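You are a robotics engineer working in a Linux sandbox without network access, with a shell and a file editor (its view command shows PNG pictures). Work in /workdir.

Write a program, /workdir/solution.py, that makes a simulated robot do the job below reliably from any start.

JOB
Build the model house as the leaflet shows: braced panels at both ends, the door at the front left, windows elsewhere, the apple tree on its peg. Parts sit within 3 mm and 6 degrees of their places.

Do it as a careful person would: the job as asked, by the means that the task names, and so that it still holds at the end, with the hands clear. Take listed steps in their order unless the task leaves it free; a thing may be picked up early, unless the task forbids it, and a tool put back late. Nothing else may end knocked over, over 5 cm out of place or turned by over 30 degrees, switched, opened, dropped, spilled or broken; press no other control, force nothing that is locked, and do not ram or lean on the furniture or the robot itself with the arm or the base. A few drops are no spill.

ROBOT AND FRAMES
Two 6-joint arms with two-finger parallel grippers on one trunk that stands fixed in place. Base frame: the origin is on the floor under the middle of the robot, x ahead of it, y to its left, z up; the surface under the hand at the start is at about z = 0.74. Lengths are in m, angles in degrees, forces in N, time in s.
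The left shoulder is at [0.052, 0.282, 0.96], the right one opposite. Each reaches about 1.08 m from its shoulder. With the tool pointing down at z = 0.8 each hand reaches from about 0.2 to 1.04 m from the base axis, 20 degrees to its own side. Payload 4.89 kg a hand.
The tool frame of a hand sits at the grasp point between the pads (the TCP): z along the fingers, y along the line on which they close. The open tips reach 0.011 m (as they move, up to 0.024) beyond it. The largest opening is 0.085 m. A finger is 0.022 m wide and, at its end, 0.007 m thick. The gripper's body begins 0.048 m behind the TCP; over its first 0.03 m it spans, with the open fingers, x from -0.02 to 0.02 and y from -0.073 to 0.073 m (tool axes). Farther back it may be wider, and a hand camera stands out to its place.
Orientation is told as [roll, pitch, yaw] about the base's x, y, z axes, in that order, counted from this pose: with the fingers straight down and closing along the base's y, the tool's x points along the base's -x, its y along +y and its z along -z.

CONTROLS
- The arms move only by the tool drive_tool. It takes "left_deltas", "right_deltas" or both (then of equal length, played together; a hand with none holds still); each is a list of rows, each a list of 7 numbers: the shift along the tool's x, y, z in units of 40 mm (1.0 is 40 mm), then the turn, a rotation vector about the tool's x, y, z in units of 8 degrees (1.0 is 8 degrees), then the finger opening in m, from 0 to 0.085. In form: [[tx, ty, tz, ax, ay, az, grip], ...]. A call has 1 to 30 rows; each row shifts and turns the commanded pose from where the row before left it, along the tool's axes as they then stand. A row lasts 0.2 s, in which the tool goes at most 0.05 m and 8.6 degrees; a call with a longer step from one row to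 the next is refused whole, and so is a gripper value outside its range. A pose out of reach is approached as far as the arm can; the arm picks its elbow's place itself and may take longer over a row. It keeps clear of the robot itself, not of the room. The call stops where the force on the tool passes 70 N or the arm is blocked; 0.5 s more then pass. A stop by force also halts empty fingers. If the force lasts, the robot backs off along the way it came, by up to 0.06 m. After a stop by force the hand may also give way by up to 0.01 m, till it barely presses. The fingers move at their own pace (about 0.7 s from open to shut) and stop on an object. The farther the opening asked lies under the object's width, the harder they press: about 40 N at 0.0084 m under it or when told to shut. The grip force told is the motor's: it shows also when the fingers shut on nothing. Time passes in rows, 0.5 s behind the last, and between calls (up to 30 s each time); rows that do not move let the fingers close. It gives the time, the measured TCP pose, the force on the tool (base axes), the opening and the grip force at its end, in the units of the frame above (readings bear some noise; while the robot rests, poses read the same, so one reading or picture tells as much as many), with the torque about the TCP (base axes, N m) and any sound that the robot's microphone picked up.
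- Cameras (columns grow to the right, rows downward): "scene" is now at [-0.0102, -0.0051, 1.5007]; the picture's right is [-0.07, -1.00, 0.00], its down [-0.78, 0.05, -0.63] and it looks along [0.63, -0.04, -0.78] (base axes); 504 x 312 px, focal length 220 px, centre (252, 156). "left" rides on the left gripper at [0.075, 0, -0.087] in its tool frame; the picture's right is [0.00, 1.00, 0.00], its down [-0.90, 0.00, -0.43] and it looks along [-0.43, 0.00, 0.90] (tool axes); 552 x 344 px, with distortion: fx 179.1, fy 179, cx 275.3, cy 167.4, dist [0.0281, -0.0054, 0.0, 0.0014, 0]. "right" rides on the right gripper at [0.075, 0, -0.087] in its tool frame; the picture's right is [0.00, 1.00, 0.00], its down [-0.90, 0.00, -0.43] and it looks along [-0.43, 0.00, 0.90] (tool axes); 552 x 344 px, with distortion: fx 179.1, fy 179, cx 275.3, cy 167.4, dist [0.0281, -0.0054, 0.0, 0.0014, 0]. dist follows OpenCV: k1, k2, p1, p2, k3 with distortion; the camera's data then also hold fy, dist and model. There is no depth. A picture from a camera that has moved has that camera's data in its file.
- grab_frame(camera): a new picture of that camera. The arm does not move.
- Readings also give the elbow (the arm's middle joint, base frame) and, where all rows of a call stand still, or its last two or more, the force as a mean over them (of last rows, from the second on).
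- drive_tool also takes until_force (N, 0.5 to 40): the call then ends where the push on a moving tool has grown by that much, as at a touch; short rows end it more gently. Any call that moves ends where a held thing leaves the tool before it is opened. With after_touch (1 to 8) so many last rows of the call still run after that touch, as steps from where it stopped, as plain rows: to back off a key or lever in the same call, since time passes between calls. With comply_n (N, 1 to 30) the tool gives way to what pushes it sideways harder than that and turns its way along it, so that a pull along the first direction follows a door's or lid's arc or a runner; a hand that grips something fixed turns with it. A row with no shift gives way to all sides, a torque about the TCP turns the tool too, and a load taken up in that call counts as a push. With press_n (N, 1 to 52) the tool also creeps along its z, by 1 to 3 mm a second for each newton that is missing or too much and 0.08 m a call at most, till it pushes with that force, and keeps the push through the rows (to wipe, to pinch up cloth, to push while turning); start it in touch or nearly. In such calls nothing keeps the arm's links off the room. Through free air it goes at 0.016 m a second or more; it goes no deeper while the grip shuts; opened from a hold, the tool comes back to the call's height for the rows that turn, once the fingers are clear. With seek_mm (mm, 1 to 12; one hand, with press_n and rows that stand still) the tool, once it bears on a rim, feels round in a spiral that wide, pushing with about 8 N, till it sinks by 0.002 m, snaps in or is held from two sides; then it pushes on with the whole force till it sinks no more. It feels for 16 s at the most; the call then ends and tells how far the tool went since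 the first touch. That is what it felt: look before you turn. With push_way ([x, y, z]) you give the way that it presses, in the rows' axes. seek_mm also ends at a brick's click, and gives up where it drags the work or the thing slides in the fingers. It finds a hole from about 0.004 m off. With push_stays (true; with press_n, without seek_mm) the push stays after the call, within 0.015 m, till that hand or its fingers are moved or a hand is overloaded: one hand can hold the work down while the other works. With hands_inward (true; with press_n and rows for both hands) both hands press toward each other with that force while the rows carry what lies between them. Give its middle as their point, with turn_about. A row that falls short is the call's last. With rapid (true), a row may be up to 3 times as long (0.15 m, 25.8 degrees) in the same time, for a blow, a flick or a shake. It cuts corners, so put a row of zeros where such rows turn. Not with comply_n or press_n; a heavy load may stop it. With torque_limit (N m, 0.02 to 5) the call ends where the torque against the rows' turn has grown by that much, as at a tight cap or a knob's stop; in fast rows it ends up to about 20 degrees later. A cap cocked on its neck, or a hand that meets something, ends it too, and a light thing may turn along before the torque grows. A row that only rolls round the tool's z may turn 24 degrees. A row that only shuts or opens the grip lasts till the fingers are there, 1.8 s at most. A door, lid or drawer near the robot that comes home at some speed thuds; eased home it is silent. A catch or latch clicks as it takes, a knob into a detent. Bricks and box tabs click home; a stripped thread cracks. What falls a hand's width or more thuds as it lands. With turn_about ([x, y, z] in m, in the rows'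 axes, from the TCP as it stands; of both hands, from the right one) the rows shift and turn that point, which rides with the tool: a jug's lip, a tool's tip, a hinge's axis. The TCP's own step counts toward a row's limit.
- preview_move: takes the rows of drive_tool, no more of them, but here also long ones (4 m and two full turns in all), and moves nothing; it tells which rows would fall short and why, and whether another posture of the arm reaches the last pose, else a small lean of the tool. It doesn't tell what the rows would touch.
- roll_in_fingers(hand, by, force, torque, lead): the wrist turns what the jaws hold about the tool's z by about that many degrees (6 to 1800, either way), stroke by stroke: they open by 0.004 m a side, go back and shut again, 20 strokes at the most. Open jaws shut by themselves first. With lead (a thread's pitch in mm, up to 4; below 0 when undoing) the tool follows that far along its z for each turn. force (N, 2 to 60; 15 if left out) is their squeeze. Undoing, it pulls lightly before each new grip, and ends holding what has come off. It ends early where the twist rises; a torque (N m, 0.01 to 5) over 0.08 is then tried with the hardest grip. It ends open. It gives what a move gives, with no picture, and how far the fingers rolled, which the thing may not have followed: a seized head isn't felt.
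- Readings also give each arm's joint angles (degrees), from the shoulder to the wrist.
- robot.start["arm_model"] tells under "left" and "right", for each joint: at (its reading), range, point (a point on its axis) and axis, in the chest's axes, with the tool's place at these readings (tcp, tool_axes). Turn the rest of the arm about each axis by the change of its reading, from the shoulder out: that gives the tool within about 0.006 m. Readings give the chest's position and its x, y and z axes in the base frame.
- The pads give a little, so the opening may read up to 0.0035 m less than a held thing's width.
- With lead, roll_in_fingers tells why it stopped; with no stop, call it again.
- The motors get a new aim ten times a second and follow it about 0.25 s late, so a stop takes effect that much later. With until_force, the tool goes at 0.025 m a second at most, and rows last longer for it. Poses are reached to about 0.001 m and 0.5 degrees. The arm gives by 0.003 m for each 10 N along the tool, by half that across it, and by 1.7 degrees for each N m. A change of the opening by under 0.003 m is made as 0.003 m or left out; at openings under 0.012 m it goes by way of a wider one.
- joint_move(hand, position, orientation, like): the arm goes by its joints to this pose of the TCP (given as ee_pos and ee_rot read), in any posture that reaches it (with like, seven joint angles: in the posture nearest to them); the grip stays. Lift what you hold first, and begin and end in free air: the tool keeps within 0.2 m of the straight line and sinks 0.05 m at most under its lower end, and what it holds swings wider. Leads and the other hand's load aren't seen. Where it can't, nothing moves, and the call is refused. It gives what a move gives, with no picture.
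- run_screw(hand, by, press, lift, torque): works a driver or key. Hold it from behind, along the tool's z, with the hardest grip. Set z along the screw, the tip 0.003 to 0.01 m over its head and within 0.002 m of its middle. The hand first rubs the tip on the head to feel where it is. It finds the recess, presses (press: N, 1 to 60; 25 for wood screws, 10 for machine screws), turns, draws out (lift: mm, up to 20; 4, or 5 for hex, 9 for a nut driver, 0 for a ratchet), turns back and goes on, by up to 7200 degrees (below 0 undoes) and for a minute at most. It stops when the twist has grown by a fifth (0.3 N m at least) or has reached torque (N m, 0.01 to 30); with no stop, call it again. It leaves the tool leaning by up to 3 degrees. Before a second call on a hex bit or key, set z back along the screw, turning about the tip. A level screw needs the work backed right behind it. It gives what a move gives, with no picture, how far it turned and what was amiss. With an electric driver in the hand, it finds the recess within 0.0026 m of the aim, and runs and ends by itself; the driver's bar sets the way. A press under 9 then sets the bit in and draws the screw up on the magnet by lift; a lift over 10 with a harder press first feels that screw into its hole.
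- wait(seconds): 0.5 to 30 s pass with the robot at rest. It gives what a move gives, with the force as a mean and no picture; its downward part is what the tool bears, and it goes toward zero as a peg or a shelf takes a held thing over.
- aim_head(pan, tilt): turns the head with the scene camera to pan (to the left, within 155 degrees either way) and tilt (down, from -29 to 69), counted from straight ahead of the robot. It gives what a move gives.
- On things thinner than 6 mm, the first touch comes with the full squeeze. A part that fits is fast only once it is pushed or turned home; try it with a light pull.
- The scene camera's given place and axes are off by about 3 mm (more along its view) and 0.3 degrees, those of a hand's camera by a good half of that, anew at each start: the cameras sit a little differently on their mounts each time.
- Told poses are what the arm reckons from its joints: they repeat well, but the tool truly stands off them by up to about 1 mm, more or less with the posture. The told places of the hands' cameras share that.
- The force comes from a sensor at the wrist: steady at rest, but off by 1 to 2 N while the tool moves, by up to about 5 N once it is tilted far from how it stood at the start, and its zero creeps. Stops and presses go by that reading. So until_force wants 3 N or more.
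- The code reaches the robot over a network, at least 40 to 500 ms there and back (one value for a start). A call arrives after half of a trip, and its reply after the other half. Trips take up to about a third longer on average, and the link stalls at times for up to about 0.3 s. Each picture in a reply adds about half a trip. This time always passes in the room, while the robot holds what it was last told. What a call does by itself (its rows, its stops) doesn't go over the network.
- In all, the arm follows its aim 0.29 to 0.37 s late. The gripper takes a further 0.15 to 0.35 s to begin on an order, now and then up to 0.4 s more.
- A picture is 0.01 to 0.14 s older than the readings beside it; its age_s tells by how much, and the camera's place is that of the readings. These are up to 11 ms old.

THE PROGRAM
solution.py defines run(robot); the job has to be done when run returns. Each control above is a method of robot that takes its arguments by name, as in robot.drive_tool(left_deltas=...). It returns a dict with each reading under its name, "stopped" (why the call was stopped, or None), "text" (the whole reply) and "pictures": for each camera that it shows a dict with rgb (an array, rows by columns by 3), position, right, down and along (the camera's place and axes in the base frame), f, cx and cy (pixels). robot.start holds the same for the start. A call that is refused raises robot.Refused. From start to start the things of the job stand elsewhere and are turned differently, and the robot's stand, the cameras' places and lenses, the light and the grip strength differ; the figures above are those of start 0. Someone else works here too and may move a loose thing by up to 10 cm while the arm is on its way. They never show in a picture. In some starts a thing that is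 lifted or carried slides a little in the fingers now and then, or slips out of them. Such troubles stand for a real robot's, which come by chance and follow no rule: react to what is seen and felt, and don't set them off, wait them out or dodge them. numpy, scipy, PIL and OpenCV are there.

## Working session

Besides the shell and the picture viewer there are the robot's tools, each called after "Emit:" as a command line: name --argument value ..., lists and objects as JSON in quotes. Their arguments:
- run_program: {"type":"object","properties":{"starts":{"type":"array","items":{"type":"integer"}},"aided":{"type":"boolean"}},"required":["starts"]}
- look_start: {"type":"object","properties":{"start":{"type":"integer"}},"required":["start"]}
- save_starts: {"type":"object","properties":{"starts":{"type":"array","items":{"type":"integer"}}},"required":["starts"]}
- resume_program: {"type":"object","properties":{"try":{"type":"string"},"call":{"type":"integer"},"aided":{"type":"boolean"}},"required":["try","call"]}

Start 0 reads:
clock: 0.0
left_ee_pos: [0.6826, 0.2491, 1.0361]
left_ee_rot: [0.0, 0.0, 0.0]
left_force: [0.0, 0.0, 0.0]
left_moment: [0.0, 0.0, 0.0]
left_width: 0.0853
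left_grasp_force: 0.1
left_joint angles: [3.4, 20.3, 0.0, 81.5, 101.8, 90.0, 3.4]
left_elbow: [0.207, 0.4041, 1.358]
right_ee_pos: [0.5181, -0.2157, 1.0748]
right_ee_rot: [-0.1, -0.2, 0.1]
right_force: [0.0, 0.0, 0.0]
right_moment: [0.0, 0.0, 0.0]
right_width: 0.0853
right_grasp_force: 0.0
right_joint angles: [8.6, -0.4, 0.0, 100.5, 100.2, 90.1, 8.5]
right_elbow: [0.0559, -0.4139, 1.3851]
chest position: [0.0001, 0.0002, 0.96]
chest axes: [[1.0, 0.0, 0.0], [0.0, 1.0, 0.0], [0.0, 0.0, 1.0]]
head pan, tilt: [-3.9, 51.1]
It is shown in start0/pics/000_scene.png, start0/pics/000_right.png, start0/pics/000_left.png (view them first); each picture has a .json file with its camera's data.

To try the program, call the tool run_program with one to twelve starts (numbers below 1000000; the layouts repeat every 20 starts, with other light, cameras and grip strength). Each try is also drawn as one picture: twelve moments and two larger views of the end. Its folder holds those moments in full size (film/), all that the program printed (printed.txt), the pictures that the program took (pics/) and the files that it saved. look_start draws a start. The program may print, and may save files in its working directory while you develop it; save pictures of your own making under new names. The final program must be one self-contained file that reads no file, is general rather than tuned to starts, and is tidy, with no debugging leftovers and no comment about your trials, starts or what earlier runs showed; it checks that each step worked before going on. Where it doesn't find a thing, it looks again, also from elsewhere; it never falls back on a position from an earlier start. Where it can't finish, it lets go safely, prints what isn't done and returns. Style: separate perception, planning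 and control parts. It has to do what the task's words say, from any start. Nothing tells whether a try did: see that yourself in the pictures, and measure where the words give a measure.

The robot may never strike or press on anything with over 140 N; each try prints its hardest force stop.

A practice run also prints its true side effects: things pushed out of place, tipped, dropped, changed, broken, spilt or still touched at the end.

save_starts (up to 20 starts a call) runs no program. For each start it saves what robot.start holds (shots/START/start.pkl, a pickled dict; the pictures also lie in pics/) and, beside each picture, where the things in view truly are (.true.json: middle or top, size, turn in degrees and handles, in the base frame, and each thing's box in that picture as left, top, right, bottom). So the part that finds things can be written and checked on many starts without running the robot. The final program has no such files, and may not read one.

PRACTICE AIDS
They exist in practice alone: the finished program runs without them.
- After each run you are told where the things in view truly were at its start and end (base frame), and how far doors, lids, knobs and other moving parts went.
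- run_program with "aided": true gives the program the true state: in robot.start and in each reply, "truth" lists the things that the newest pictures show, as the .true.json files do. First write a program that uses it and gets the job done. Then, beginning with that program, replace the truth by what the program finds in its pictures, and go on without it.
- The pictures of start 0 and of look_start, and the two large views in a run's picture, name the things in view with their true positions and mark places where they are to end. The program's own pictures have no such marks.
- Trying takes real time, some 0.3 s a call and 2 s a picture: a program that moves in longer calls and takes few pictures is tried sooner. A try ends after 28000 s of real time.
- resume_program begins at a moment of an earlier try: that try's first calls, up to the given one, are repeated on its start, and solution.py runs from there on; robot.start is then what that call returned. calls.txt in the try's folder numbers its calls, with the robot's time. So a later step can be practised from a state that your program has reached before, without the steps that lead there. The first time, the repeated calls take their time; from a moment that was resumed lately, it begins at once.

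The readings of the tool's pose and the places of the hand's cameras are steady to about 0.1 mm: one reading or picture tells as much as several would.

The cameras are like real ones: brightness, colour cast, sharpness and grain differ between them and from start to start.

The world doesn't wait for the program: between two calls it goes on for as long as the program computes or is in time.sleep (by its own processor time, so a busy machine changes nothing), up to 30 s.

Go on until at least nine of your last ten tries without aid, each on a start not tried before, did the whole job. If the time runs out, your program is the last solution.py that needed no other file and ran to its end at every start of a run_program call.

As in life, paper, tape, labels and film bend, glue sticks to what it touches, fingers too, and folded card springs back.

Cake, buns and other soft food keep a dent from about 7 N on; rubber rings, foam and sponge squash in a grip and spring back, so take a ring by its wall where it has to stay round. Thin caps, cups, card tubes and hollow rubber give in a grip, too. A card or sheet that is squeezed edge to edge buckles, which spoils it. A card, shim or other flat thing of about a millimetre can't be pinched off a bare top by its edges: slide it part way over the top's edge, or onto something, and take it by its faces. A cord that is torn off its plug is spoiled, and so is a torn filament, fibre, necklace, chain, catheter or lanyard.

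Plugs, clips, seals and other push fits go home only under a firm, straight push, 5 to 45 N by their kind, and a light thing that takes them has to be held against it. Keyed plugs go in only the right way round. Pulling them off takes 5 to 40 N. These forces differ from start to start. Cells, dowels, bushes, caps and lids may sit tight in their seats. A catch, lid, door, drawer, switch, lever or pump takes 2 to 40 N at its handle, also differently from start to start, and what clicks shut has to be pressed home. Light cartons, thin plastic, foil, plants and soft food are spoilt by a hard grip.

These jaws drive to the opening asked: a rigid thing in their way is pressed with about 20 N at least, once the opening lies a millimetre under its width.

```bash
cd /workdir; ls -laR . | head -50; for f in start0/pics/*.json; do echo $f; cat $f; echo; done; nproc; free -g; python3 -V
```

```text
.:
total 16
drwxr-xr-x  4 agent agent 4096 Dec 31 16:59 .
drwxr-xr-x 22 root  root  4096 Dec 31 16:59 ..
drwxr-xr-x  2 agent agent 4096 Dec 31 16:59 pics
drwxr-xr-x  3 agent agent 4096 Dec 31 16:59 start0

./pics:
total 8
drwxr-xr-x 2 agent agent 4096 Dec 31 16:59 .
drwxr-xr-x 4 agent agent 4096 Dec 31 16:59 ..

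./start0:
total 12
drwxr-xr-x 3 agent agent 4096 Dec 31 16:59 .
drwxr-xr-x 4 agent agent 4096 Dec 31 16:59 ..
drwxr-xr-x 2 agent agent 4096 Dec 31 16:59 pics

./start0/pics:
total 856
drwxr-xr-x 2 agent agent   4096 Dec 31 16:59 .
drwxr-xr-x 3 agent agent   4096 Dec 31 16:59 ..
-rw-r--r-- 1 agent agent    270 Jan  1  1970 000_left.json
-rw-r--r-- 1 agent agent 255395 Jan  1  1970 000_left.png
-rw-r--r-- 1 agent agent    273 Jan  1  1970 000_right.json
-rw-r--r-- 1 agent agent 298171 Jan  1  1970 000_right.png
-rw-r--r-- 1 agent agent    200 Jan  1  1970 000_scene.json
-rw-r--r-- 1 agent agent 295632 Jan  1  1970 000_scene.png
start0/pics/000_left.json
{"position": [0.607, 0.2497, 1.1228], "right": [0.0024, 1.0, -0.0006], "down": [0.9022, -0.002, 0.4313], "along": [0.4313, -0.0016, -0.9022], "f": 179.1, "cx": 275.3, "cy": 167.4, "fy": 179.0, "dist": [0.0281, -0.0054, 0.0, 0.0014, 0], "model": "radial", "age_s": 0.075}
start0/pics/000_right.json
{"position": [0.4429, -0.2156, 1.1619], "right": [0.0011, 1.0, -0.0021], "down": [0.9012, -0.0002, 0.4334], "along": [0.4334, -0.0024, -0.9012], "f": 179.1, "cx": 275.3, "cy": 167.4, "fy": 179.0, "dist": [0.0281, -0.0054, 0.0, 0.0014, 0], "model": "radial", "age_s": 0.086}
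start0/pics/000_scene.json
{"position": [-0.0102, -0.0051, 1.5007], "right": [-0.0673, -0.9977, 0.0], "down": [-0.7762, 0.0524, -0.6283], "along": [0.6268, -0.0423, -0.778], "f": 220.0, "cx": 252.0, "cy": 156.0, "age_s": 0.088}
2
               total        used        free      shared  buff/cache   available
Mem:               3           0           3           0           0           3
Swap:              0           0           0
Python 3.13.15
```

View /workdir/start0/pics/000_scene.png

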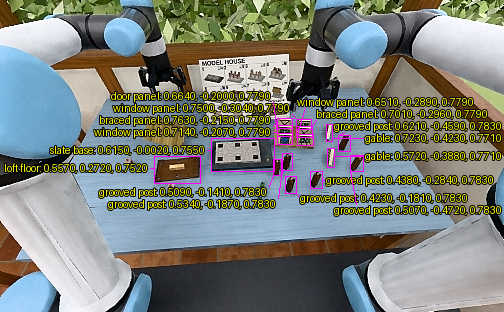

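View /workdir/start0/pics/000_right.png

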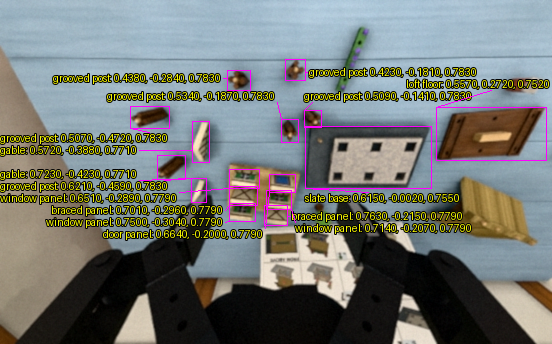

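View /workdir/start0/pics/000_left.png

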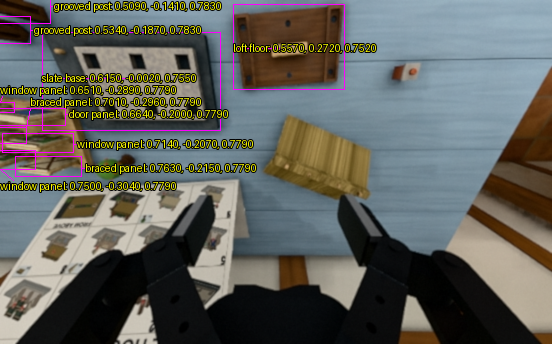

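Emit:
save_starts --starts '[0,1,2,3,4,5,6,7,8,9,10,11,12,13,14,15,16,17,18,19]'

```text
shots/0: start.pkl, pics/000_scene.true.json, pics/000_right.true.json, pics/000_left.true.json
shots/1: start.pkl, pics/000_scene.true.json, pics/000_right.true.json, pics/000_left.true.json
shots/2: start.pkl, pics/000_scene.true.json, pics/000_right.true.json, pics/000_left.true.json
shots/3: start.pkl, pics/000_scene.true.json, pics/000_right.true.json, pics/000_left.true.json
shots/4: start.pkl, pics/000_scene.true.json, pics/000_right.true.json, pics/000_left.true.json
shots/5: start.pkl, pics/000_scene.true.json, pics/000_right.true.json, pics/000_left.true.json
shots/6: start.pkl, pics/000_scene.true.json, pics/000_right.true.json, pics/000_left.true.json
shots/7: start.pkl, pics/000_scene.true.json, pics/000_right.true.json, pics/000_left.true.json
shots/8: start.pkl, pics/000_scene.true.json, pics/000_right.true.json, pics/000_left.true.json
shots/9: start.pkl, pics/000_scene.true.json, pics/000_right.true.json, pics/000_left.true.json
shots/10: start.pkl, pics/000_scene.true.json, pics/000_right.true.json, pics/000_left.true.json
shots/11: start.pkl, pics/000_scene.true.json, pics/000_right.true.json, pics/000_left.true.json
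shots/12: start.pkl, pics/000_scene.true.json, pics/000_right.true.json, pics/000_left.true.json
shots/13: start.pkl, pics/000_scene.true.json, pics/000_right.true.json, pics/000_left.true.json
shots/14: start.pkl, pics/000_scene.true.json, pics/000_right.true.json, pics/000_left.true.json
shots/15: start.pkl, pics/000_scene.true.json, pics/000_right.true.json, pics/000_left.true.json
shots/16: start.pkl, pics/000_scene.true.json, pics/000_right.true.json, pics/000_left.true.json
shots/17: start.pkl, pics/000_scene.true.json, pics/000_right.true.json, pics/000_left.true.json
shots/18: start.pkl, pics/000_scene.true.json, pics/000_right.true.json, pics/000_left.true.json
shots/19: start.pkl, pics/000_scene.true.json, pics/000_right.true.json, pics/000_left.true.json
```

```bash
cd /workdir; ls shots/0 shots/0/pics; for c in scene right left; do echo $c; python3 -c "
import json
d=json.load(open('shots/0/pics/000_$c.true.json'))
if isinstance(d,list):
    for x in d: print(x)
else:
    for k,v in d.items():
        if isinstance(v,list):
            print(k)
            for x in v: print('  ',x)
        else: print(k,v)
"; done; python3 -c "
import pickle
d=pickle.load(open('shots/0/start.pkl','rb'))
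for k,v in d.items():
    if k!='pictures': print(k,':',v)
    else:
        for c,p in v.items(): print(c,{a:(b if a!='rgb' else b.shape) for a,b in p.items()})
"; pip list 2>/dev/null
```

```text
shots/0:
pics
start.pkl

shots/0/pics:
000_left.json
000_left.png
000_left.true.json
000_right.json
000_right.png
000_right.true.json
000_scene.json
000_scene.png
000_scene.true.json
scene
time_s 0.0
things
   {'name': 'slate base', 'centre': [0.615, -0.002, 0.755], 'size': [0.265, 0.16, 0.03], 'yaw': -90.0, 'tilt': 0, 'foot_top_z': [0.74, 0.77], 'box': [211, 138, 274, 171]}
   {'name': 'grooved post', 'centre': [0.438, -0.284, 0.783], 'size': [0.022, 0.022, 0.085], 'yaw': -142.0, 'tilt': 0, 'foot_top_z': [0.74, 0.825], 'box': [310, 171, 322, 188]}
   {'name': 'grooved post', 'centre': [0.509, -0.141, 0.783], 'size': [0.022, 0.022, 0.085], 'yaw': -90.0, 'tilt': 0, 'foot_top_z': [0.74, 0.825], 'box': [273, 159, 281, 175]}
   {'name': 'grooved post', 'centre': [0.621, -0.459, 0.783], 'size': [0.022, 0.022, 0.085], 'yaw': 83.0, 'tilt': 0, 'foot_top_z': [0.74, 0.825], 'box': [338, 135, 350, 151]}
   {'name': 'grooved post', 'centre': [0.423, -0.181, 0.783], 'size': [0.022, 0.022, 0.085], 'yaw': 45.0, 'tilt': 0, 'foot_top_z': [0.74, 0.825], 'box': [285, 176, 296, 193]}
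   {'name': 'grooved post', 'centre': [0.534, -0.187, 0.783], 'size': [0.022, 0.022, 0.085], 'yaw': 46.0, 'tilt': 0, 'foot_top_z': [0.74, 0.825], 'box': [282, 153, 292, 170]}
   {'name': 'grooved post', 'centre': [0.507, -0.472, 0.783], 'size': [0.022, 0.022, 0.085], 'yaw': -151.0, 'tilt': 0, 'foot_top_z': [0.74, 0.825], 'box': [350, 155, 363, 171]}
   {'name': 'braced panel', 'centre': [0.701, -0.296, 0.779], 'size': [0.061, 0.012, 0.066], 'yaw': -98.0, 'tilt': 0, 'foot_top_z': [0.746, 0.812], 'box': [296, 126, 312, 137]}
   {'name': 'braced panel', 'centre': [0.763, -0.215, 0.779], 'size': [0.061, 0.012, 0.066], 'yaw': -98.0, 'tilt': 0, 'foot_top_z': [0.746, 0.812], 'box': [277, 118, 292, 128]}
   {'name': 'window panel', 'centre': [0.75, -0.304, 0.779], 'size': [0.061, 0.012, 0.066], 'yaw': -98.0, 'tilt': 0, 'foot_top_z': [0.746, 0.812], 'box': [296, 119, 311, 129]}
   {'name': 'window panel', 'centre': [0.651, -0.289, 0.779], 'size': [0.061, 0.012, 0.066], 'yaw': -98.0, 'tilt': 0, 'foot_top_z': [0.746, 0.812], 'box': [297, 134, 313, 145]}
   {'name': 'window panel', 'centre': [0.714, -0.207, 0.779], 'size': [0.061, 0.012, 0.066], 'yaw': -98.0, 'tilt': 0, 'foot_top_z': [0.746, 0.812], 'box': [277, 125, 292, 136]}
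   {'name': 'door panel', 'centre': [0.664, -0.2, 0.779], 'size': [0.061, 0.012, 0.066], 'yaw': -98.0, 'tilt': 0, 'foot_top_z': [0.746, 0.812], 'box': [277, 133, 292, 144]}
   {'name': 'loft floor', 'centre': [0.557, 0.272, 0.752], 'size': [0.18, 0.11, 0.025], 'yaw': -86.0, 'tilt': 0, 'foot_top_z': [0.74, 0.765], 'box': [154, 156, 200, 183]}
   {'name': 'gable', 'centre': [0.572, -0.388, 0.771], 'size': [0.014, 0.098, 0.061], 'yaw': -105.0, 'tilt': 0, 'foot_top_z': [0.74, 0.801], 'box': [327, 148, 334, 167]}
   {'name': 'gable', 'centre': [0.723, -0.423, 0.771], 'size': [0.014, 0.098, 0.061], 'yaw': -106.0, 'tilt': 0, 'foot_top_z': [0.74, 0.801], 'box': [326, 124, 332, 141]}
right
time_s 0.0
things
   {'name': 'slate base', 'centre': [0.615, -0.002, 0.755], 'size': [0.265, 0.16, 0.03], 'yaw': -90.0, 'tilt': 0, 'foot_top_z': [0.74, 0.77], 'box': [305, 126, 431, 188]}
   {'name': 'grooved post', 'centre': [0.438, -0.284, 0.783], 'size': [0.022, 0.022, 0.085], 'yaw': -142.0, 'tilt': 0, 'foot_top_z': [0.74, 0.825], 'box': [227, 70, 250, 90]}
   {'name': 'grooved post', 'centre': [0.509, -0.141, 0.783], 'size': [0.022, 0.022, 0.085], 'yaw': -90.0, 'tilt': 0, 'foot_top_z': [0.74, 0.825], 'box': [304, 110, 321, 127]}
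   {'name': 'grooved post', 'centre': [0.621, -0.459, 0.783], 'size': [0.022, 0.022, 0.085], 'yaw': 83.0, 'tilt': 0, 'foot_top_z': [0.74, 0.825], 'box': [157, 155, 185, 179]}
   {'name': 'grooved post', 'centre': [0.423, -0.181, 0.783], 'size': [0.022, 0.022, 0.085], 'yaw': 45.0, 'tilt': 0, 'foot_top_z': [0.74, 0.825], 'box': [285, 59, 305, 80]}
   {'name': 'grooved post', 'centre': [0.534, -0.187, 0.783], 'size': [0.022, 0.022, 0.085], 'yaw': 46.0, 'tilt': 0, 'foot_top_z': [0.74, 0.825], 'box': [281, 119, 298, 142]}
   {'name': 'grooved post', 'centre': [0.507, -0.472, 0.783], 'size': [0.022, 0.022, 0.085], 'yaw': -151.0, 'tilt': 0, 'foot_top_z': [0.74, 0.825], 'box': [130, 106, 169, 128]}
   {'name': 'braced panel', 'centre': [0.701, -0.296, 0.779], 'size': [0.061, 0.012, 0.066], 'yaw': -98.0, 'tilt': 0, 'foot_top_z': [0.746, 0.812], 'box': [229, 186, 257, 205]}
   {'name': 'braced panel', 'centre': [0.763, -0.215, 0.779], 'size': [0.061, 0.012, 0.066], 'yaw': -98.0, 'tilt': 0, 'foot_top_z': [0.746, 0.812], 'box': [264, 205, 287, 225]}
   {'name': 'window panel', 'centre': [0.75, -0.304, 0.779], 'size': [0.061, 0.012, 0.066], 'yaw': -98.0, 'tilt': 0, 'foot_top_z': [0.746, 0.812], 'box': [229, 203, 255, 221]}
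   {'name': 'window panel', 'centre': [0.651, -0.289, 0.779], 'size': [0.061, 0.012, 0.066], 'yaw': -98.0, 'tilt': 0, 'foot_top_z': [0.746, 0.812], 'box': [229, 169, 259, 188]}
   {'name': 'window panel', 'centre': [0.714, -0.207, 0.779], 'size': [0.061, 0.012, 0.066], 'yaw': -98.0, 'tilt': 0, 'foot_top_z': [0.746, 0.812], 'box': [266, 190, 291, 209]}
   {'name': 'door panel', 'centre': [0.664, -0.2, 0.779], 'size': [0.061, 0.012, 0.066], 'yaw': -98.0, 'tilt': 0, 'foot_top_z': [0.746, 0.812], 'box': [269, 174, 295, 192]}
   {'name': 'loft floor', 'centre': [0.557, 0.272, 0.752], 'size': [0.18, 0.11, 0.025], 'yaw': -86.0, 'tilt': 0, 'foot_top_z': [0.74, 0.765], 'box': [436, 107, 546, 160]}
   {'name': 'gable', 'centre': [0.572, -0.388, 0.771], 'size': [0.014, 0.098, 0.061], 'yaw': -105.0, 'tilt': 0, 'foot_top_z': [0.74, 0.801], 'box': [192, 121, 209, 162]}
   {'name': 'gable', 'centre': [0.723, -0.423, 0.771], 'size': [0.014, 0.098, 0.061], 'yaw': -106.0, 'tilt': 0, 'foot_top_z': [0.74, 0.801], 'box': [191, 178, 206, 202]}
left
time_s 0.0
things
   {'name': 'slate base', 'centre': [0.615, -0.002, 0.755], 'size': [0.265, 0.16, 0.03], 'yaw': -90.0, 'tilt': 0, 'foot_top_z': [0.74, 0.77], 'box': [42, 32, 220, 130]}
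   {'name': 'grooved post', 'centre': [0.438, -0.284, 0.783], 'size': [0.022, 0.022, 0.085], 'yaw': -142.0, 'tilt': 0, 'foot_top_z': [0.74, 0.825]}
   {'name': 'grooved post', 'centre': [0.509, -0.141, 0.783], 'size': [0.022, 0.022, 0.085], 'yaw': -90.0, 'tilt': 0, 'foot_top_z': [0.74, 0.825], 'box': [-9, -10, 50, 23]}
   {'name': 'grooved post', 'centre': [0.621, -0.459, 0.783], 'size': [0.022, 0.022, 0.085], 'yaw': 83.0, 'tilt': 0, 'foot_top_z': [0.74, 0.825]}
   {'name': 'grooved post', 'centre': [0.423, -0.181, 0.783], 'size': [0.022, 0.022, 0.085], 'yaw': 45.0, 'tilt': 0, 'foot_top_z': [0.74, 0.825]}
   {'name': 'grooved post', 'centre': [0.534, -0.187, 0.783], 'size': [0.022, 0.022, 0.085], 'yaw': 46.0, 'tilt': 0, 'foot_top_z': [0.74, 0.825], 'box': [-9, 16, 30, 43]}
   {'name': 'grooved post', 'centre': [0.507, -0.472, 0.783], 'size': [0.022, 0.022, 0.085], 'yaw': -151.0, 'tilt': 0, 'foot_top_z': [0.74, 0.825]}
   {'name': 'braced panel', 'centre': [0.701, -0.296, 0.779], 'size': [0.061, 0.012, 0.066], 'yaw': -98.0, 'tilt': 0, 'foot_top_z': [0.746, 0.812], 'box': [-9, 127, 26, 143]}
   {'name': 'braced panel', 'centre': [0.763, -0.215, 0.779], 'size': [0.061, 0.012, 0.066], 'yaw': -98.0, 'tilt': 0, 'foot_top_z': [0.746, 0.812], 'box': [15, 156, 81, 176]}
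   {'name': 'window panel', 'centre': [0.75, -0.304, 0.779], 'size': [0.061, 0.012, 0.066], 'yaw': -98.0, 'tilt': 0, 'foot_top_z': [0.746, 0.812], 'box': [-9, 150, 35, 169]}
   {'name': 'window panel', 'centre': [0.651, -0.289, 0.779], 'size': [0.061, 0.012, 0.066], 'yaw': -98.0, 'tilt': 0, 'foot_top_z': [0.746, 0.812], 'box': [-9, 102, 14, 112]}
   {'name': 'window panel', 'centre': [0.714, -0.207, 0.779], 'size': [0.061, 0.012, 0.066], 'yaw': -98.0, 'tilt': 0, 'foot_top_z': [0.746, 0.812], 'box': [2, 133, 73, 152]}
   {'name': 'door panel', 'centre': [0.664, -0.2, 0.779], 'size': [0.061, 0.012, 0.066], 'yaw': -98.0, 'tilt': 0, 'foot_top_z': [0.746, 0.812], 'box': [-9, 108, 65, 125]}
   {'name': 'loft floor', 'centre': [0.557, 0.272, 0.752], 'size': [0.18, 0.11, 0.025], 'yaw': -86.0, 'tilt': 0, 'foot_top_z': [0.74, 0.765], 'box': [233, 4, 344, 89]}
   {'name': 'gable', 'centre': [0.572, -0.388, 0.771], 'size': [0.014, 0.098, 0.061], 'yaw': -105.0, 'tilt': 0, 'foot_top_z': [0.74, 0.801]}
   {'name': 'gable', 'centre': [0.723, -0.423, 0.771], 'size': [0.014, 0.098, 0.061], 'yaw': -106.0, 'tilt': 0, 'foot_top_z': [0.74, 0.801]}
stopped : None
text : clock: 0.0
left_ee_pos: [0.6826, 0.2491, 1.0361]
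left_ee_rot: [0.0, 0.0, 0.0]
left_force: [0.0, 0.0, 0.0]
left_moment: [0.0, 0.0, 0.0]
left_width: 0.0853
left_grasp_force: 0.1
left_joint angles: [3.4, 20.3, 0.0, 81.5, 101.8, 90.0, 3.4]
left_elbow: [0.207, 0.4041, 1.358]
right_ee_pos: [0.5181, -0.2157, 1.0748]
right_ee_rot: [-0.1, -0.2, 0.1]
right_force: [0.0, 0.0, 0.0]
right_moment: [0.0, 0.0, 0.0]
right_width: 0.0853
right_grasp_force: 0.0
right_joint angles: [8.6, -0.4, 0.0, 100.5, 100.2, 90.1, 8.5]
right_elbow: [0.0559, -0.4139, 1.3851]
chest position: [0.0001, 0.0002, 0.96]
chest axes: [[1.0, 0.0, 0.0], [0.0, 1.0, 0.0], [0.0, 0.0, 1.0]]
head pan, tilt: [-3.9, 51.1]
clock : 0.0
left_ee_pos : [0.6826, 0.2491, 1.0361]
left_ee_rot : [0.0, 0.0, 0.0]
left_force : [0.0, 0.0, 0.0]
left_moment : [0.0, 0.0, 0.0]
left_width : 0.0853
left_grasp_force : 0.1
left_joint angles : [3.4, 20.3, 0.0, 81.5, 101.8, 90.0, 3.4]
left_elbow : [0.207, 0.4041, 1.358]
right_ee_pos : [0.5181, -0.2157, 1.0748]
right_ee_rot : [-0.1, -0.2, 0.1]
right_force : [0.0, 0.0, 0.0]
right_moment : [0.0, 0.0, 0.0]
right_width : 0.0853
right_grasp_force : 0.0
right_joint angles : [8.6, -0.4, 0.0, 100.5, 100.2, 90.1, 8.5]
right_elbow : [0.0559, -0.4139, 1.3851]
chest position : [0.0001, 0.0002, 0.96]
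chest axes : [[1.0, 0.0, 0.0], [0.0, 1.0, 0.0], [0.0, 0.0, 1.0]]
head pan, tilt : [-3.9, 51.1]
scene {'position': array([-0.0102, -0.0051,  1.5007]), 'right': array([-0.0673, -0.9977,  0.    ]), 'down': array([-0.7762,  0.0524, -0.6283]), 'along': array([ 0.6268, -0.0423, -0.778 ]), 'f': 220.0, 'cx': 252.0, 'cy': 156.0, 'age_s': 0.088, 'rgb': (312, 504, 3)}
right {'position': array([ 0.4429, -0.2156,  1.1619]), 'right': array([ 0.0011,  1.    , -0.0021]), 'down': array([ 9.012e-01, -2.000e-04,  4.334e-01]), 'along': array([ 0.4334, -0.0024, -0.9012]), 'f': 179.1, 'cx': 275.3, 'cy': 167.4, 'fy': 179.0, 'dist': array([ 0.0281, -0.0054,  0.    ,  0.0014,  0.    ]), 'model': 'radial', 'age_s': 0.086, 'rgb': (344, 552, 3)}
left {'position': array([0.607 , 0.2497, 1.1228]), 'right': array([ 2.4e-03,  1.0e+00, -6.0e-04]), 'down': array([ 0.9022, -0.002 ,  0.4313]), 'along': array([ 0.4313, -0.0016, -0.9022]), 'f': 179.1, 'cx': 275.3, 'cy': 167.4, 'fy': 179.0, 'dist': array([ 0.0281, -0.0054,  0.    ,  0.0014,  0.    ]), 'model': 'radial', 'age_s': 0.075, 'rgb': (344, 552, 3)}
arm_model : {'left': {'at': [3.36, 20.35, 0.0, 81.47, 101.83, 89.99, 3.35], 'range': [[-170.0, 170.0], [-95.0, 112.0], [0.0, 0.0], [2.0, 164.0], [-66.0, 273.0], [-170.0, 170.0], [-175.0, 175.0]], 'point': [[0.06, 0.42, 0.0], [0.0519, 0.2822, 0.0], [0.0519, 0.2822, 0.0], [0.2071, 0.4044, 0.3985], [0.5902, 0.3819, 0.3182], [0.5827, 0.2551, 0.3182], [0.6826, 0.2492, 0.2182]], 'axis': [[0.0, 0.0, -1.0], [0.0586, 0.9983, 0.0], [0.0, 0.0, 0.0], [0.0586, 0.9983, 0.0], [-0.0586, -0.9983, 0.0], [0.9983, -0.0586, 0.0003], [-0.0003, 0.0001, 1.0]], 'slides': [False, False, False, False, False, False, False], 'tcp': [0.6826, 0.2492, 0.0762], 'tool_axes': [[-1.0, 0.0001, -0.0003], [0.0001, 1.0, -0.0001], [0.0003, -0.0001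, -1.0]]}, 'right': {'at': [8.61, -0.42, 0.0, 100.46, 100.18, 90.11, 8.55], 'range': [[-170.0, 170.0], [-95.0, 112.0], [0.0, 0.0], [2.0, 164.0], [-66.0, 273.0], [-170.0, 170.0], [-175.0, 175.0]], 'point': [[0.06, -0.42, 0.0], [0.0394, -0.2836, 0.0], [0.0394, -0.2836, 0.0], [0.0559, -0.4135, 0.425], [0.4375, -0.3558, 0.3566], [0.4185, -0.2302, 0.3566], [0.5176, -0.2154, 0.2569]], 'axis': [[0.0, 0.0, 1.0], [-0.1496, 0.9887, 0.0], [0.0, 0.0, 0.0], [-0.1496, 0.9887, 0.0], [0.1496, -0.9887, 0.0], [-0.9887, -0.1496, -0.0024], [0.0026, -0.0015, -1.0]], 'slides': [False, False, False, False, False, False, False], 'tcp': [0.518, -0.2156, 0.1148], 'tool_axes': [[-1.0, -0.001, -0.0026], [-0.001, 1.0, -0.0015], [0.0026, -0.0015, -1.0]]}}
```

Emit:
look_start --start 1

```text
clock: 0.0
left_ee_pos: [0.6464, 0.0304, 0.9891]
left_ee_rot: [0.0, 0.0, 0.1]
left_force: [0.0, 0.0, 0.0]
left_moment: [0.0, 0.0, 0.0]
left_width: 0.0853
left_grasp_force: 0.1
left_joint angles: [22.6, 29.9, 0.0, 74.5, 104.4, 90.0, 22.7]
left_elbow: [0.253, 0.332, 1.328]
right_ee_pos: [0.6255, -0.5122, 1.0128]
right_ee_rot: [0.0, -0.1, 0.0]
right_force: [0.0, 0.0, 0.0]
right_moment: [0.0, 0.0, 0.0]
right_width: 0.0853
right_grasp_force: 0.0
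right_joint angles: [-22.8, 11.4, 0.0, 96.7, 108.2, 90.0, -22.8]
right_elbow: [0.1402, -0.446, 1.3771]
chest position: [-0.0001, -0.0001, 0.96]
chest axes: [[1.0, 0.0004, 0.0], [-0.0004, 1.0, 0.0], [0.0, 0.0, 1.0]]
head pan, tilt: [-11.5, 50.7]
pictures: runs/002_start1/pics/000_scene.png, runs/002_start1/pics/000_right.png, runs/002_start1/pics/000_left.png
```

View /workdir/v/a.png

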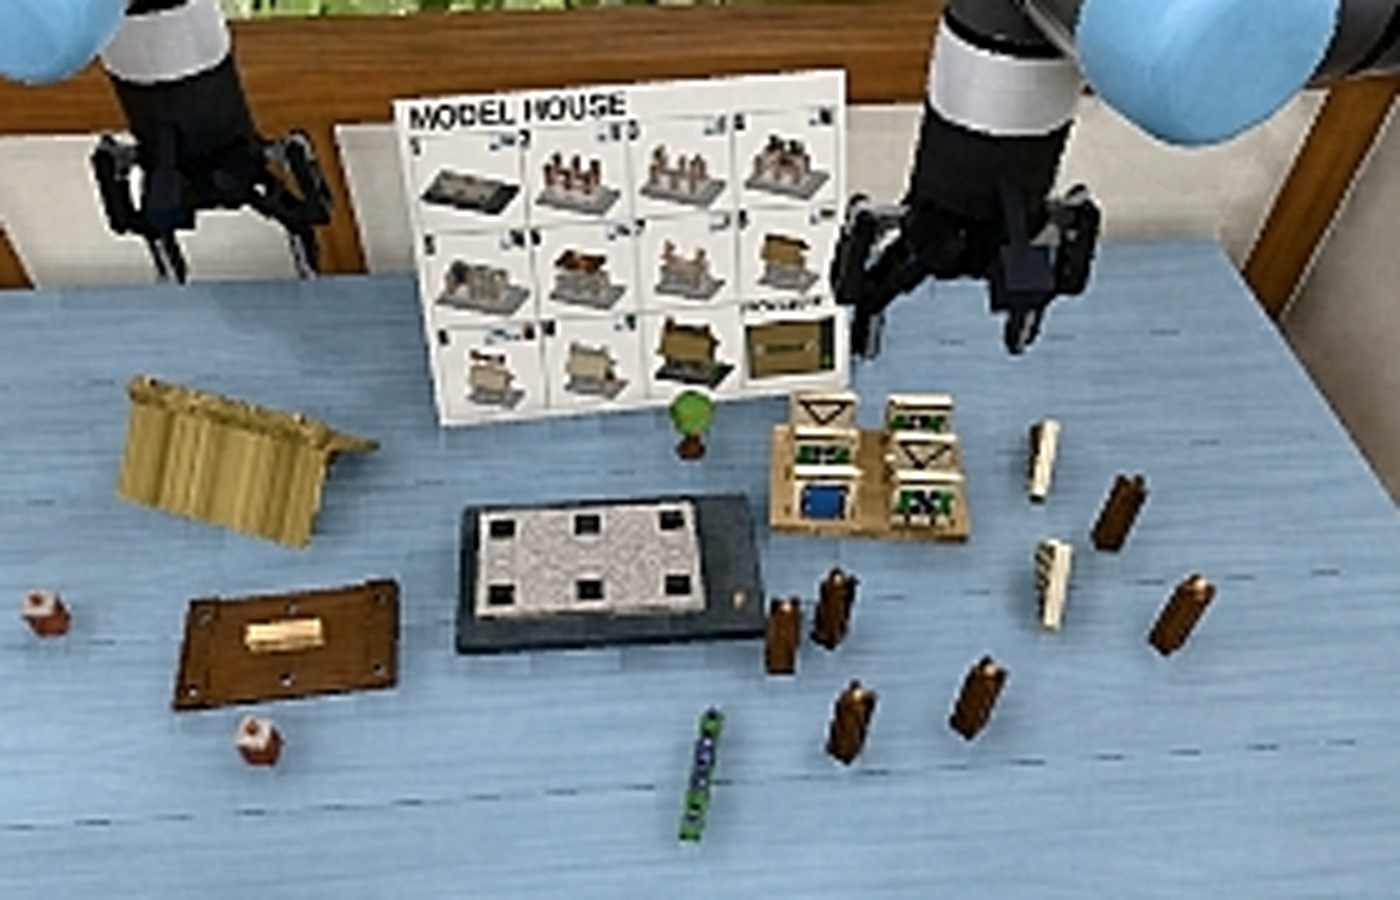

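View /workdir/v/b.png

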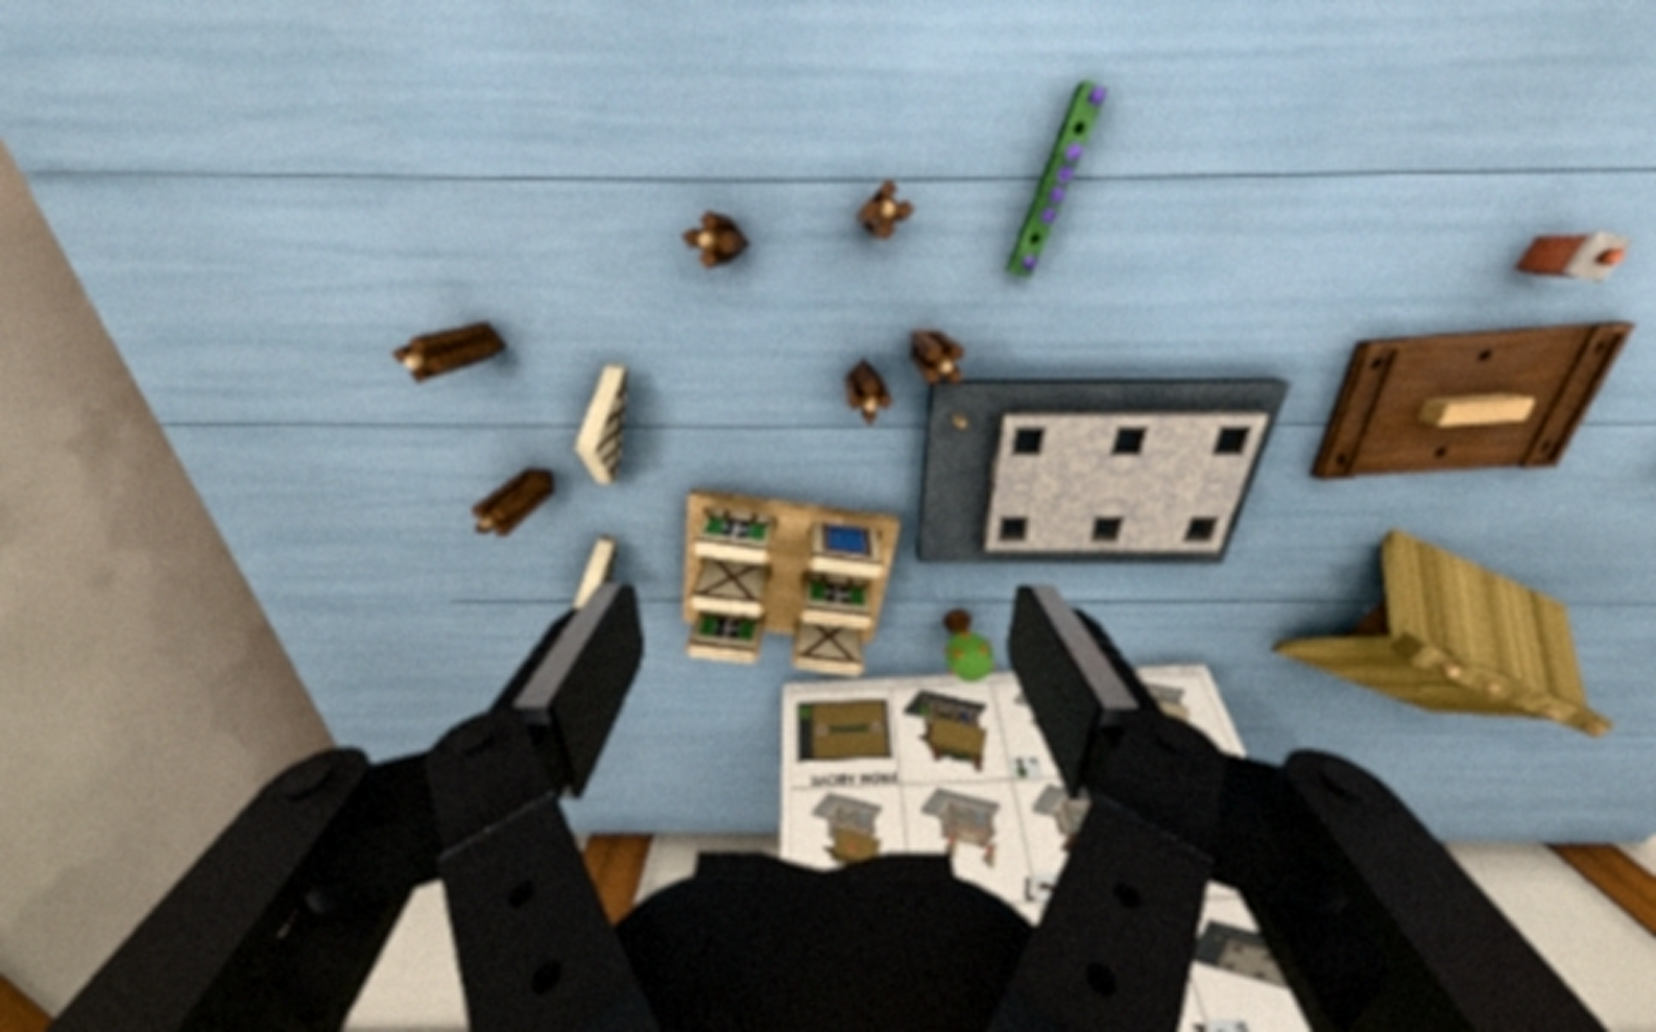

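View /workdir/v/c.png

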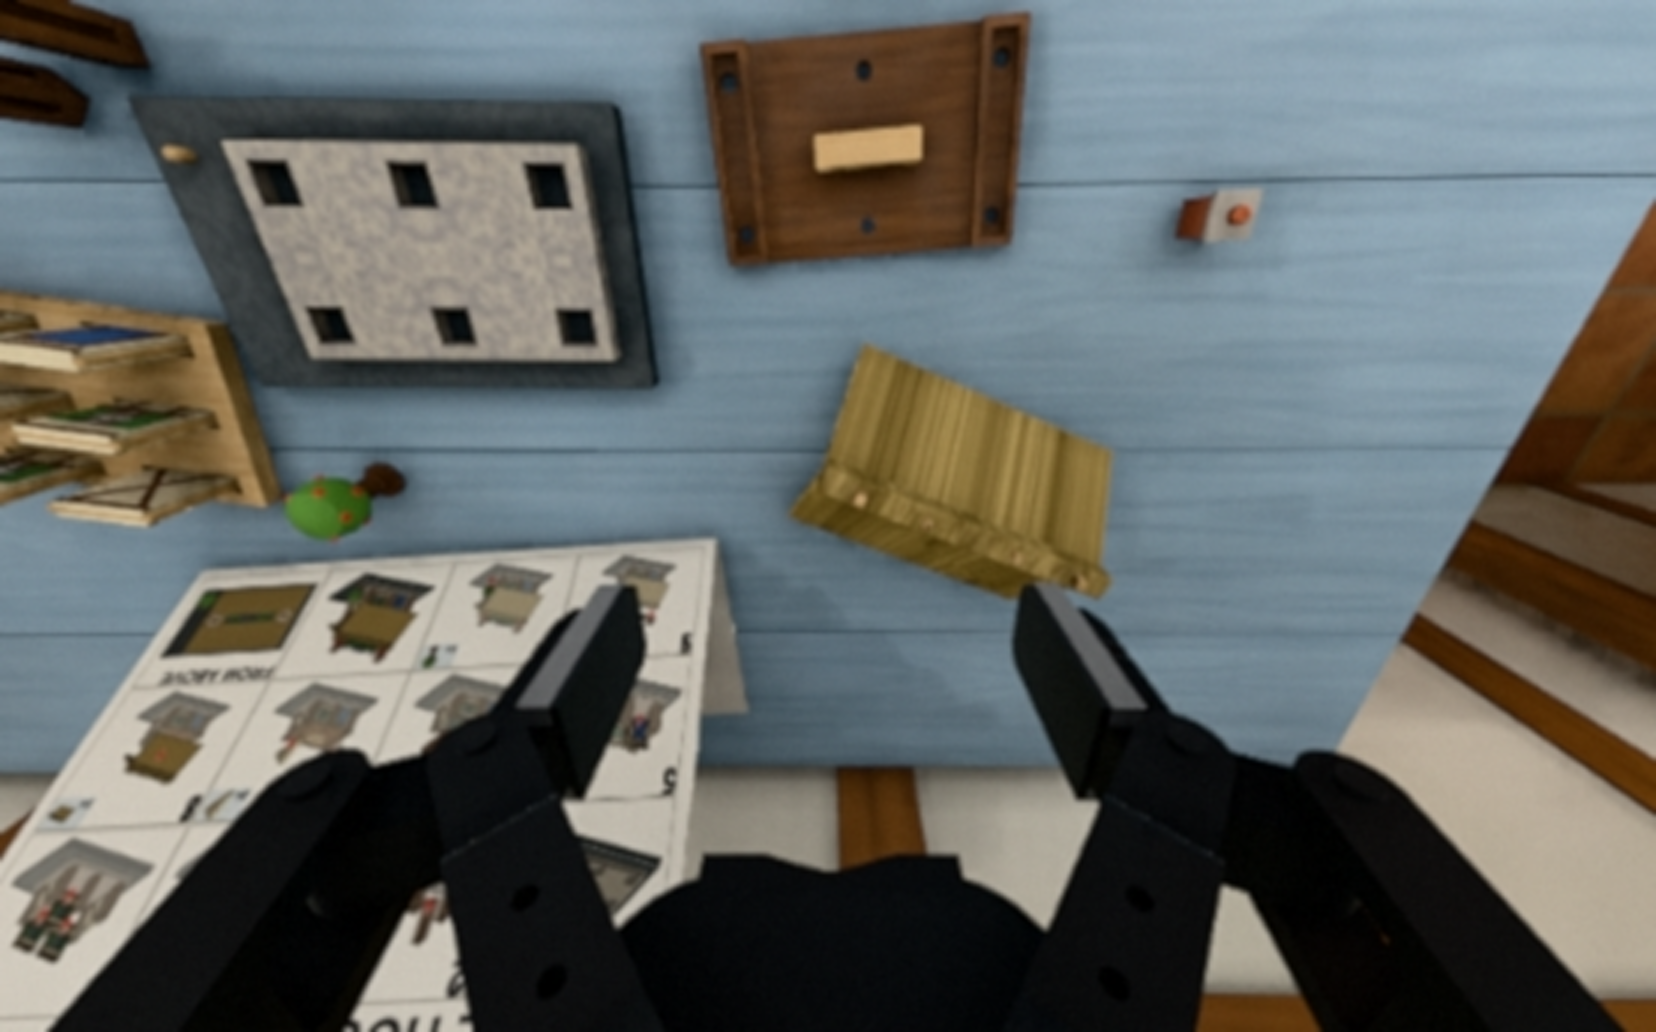

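```bash
cd /workdir; cat > mont.py <<'E'
import cv2,numpy as np,sys
def mont(ims,cols):
    h=max(i.shape[0] for i in ims); w=max(i.shape[1] for i in ims)
    rows=(len(ims)+cols-1)//cols
    M=np.zeros((rows*h,cols*w,3),np.uint8)
    for k,i in enumerate(ims):
        r,c=divmod(k,cols); M[r*h:r*h+i.shape[0],c*w:c*w+i.shape[1]]=i
    return M
E
python3 -c "
from mont import *
for j in range(2):
  ims=[]
  for s in range(j*10,j*10+10):
    im=cv2.imread(f'shots/{s}/pics/000_scene.png')[40:230,90:420]
    im=cv2.resize(im,None,fx=2,fy=2,interpolation=cv2.INTER_CUBIC)
    cv2.putText(im,str(s),(5,25),0,1,(0,0,255),2); ims.append(im)
  cv2.imwrite(f'v/m{j}.png',mont(ims,3))
"
```

```text
(no output)
```

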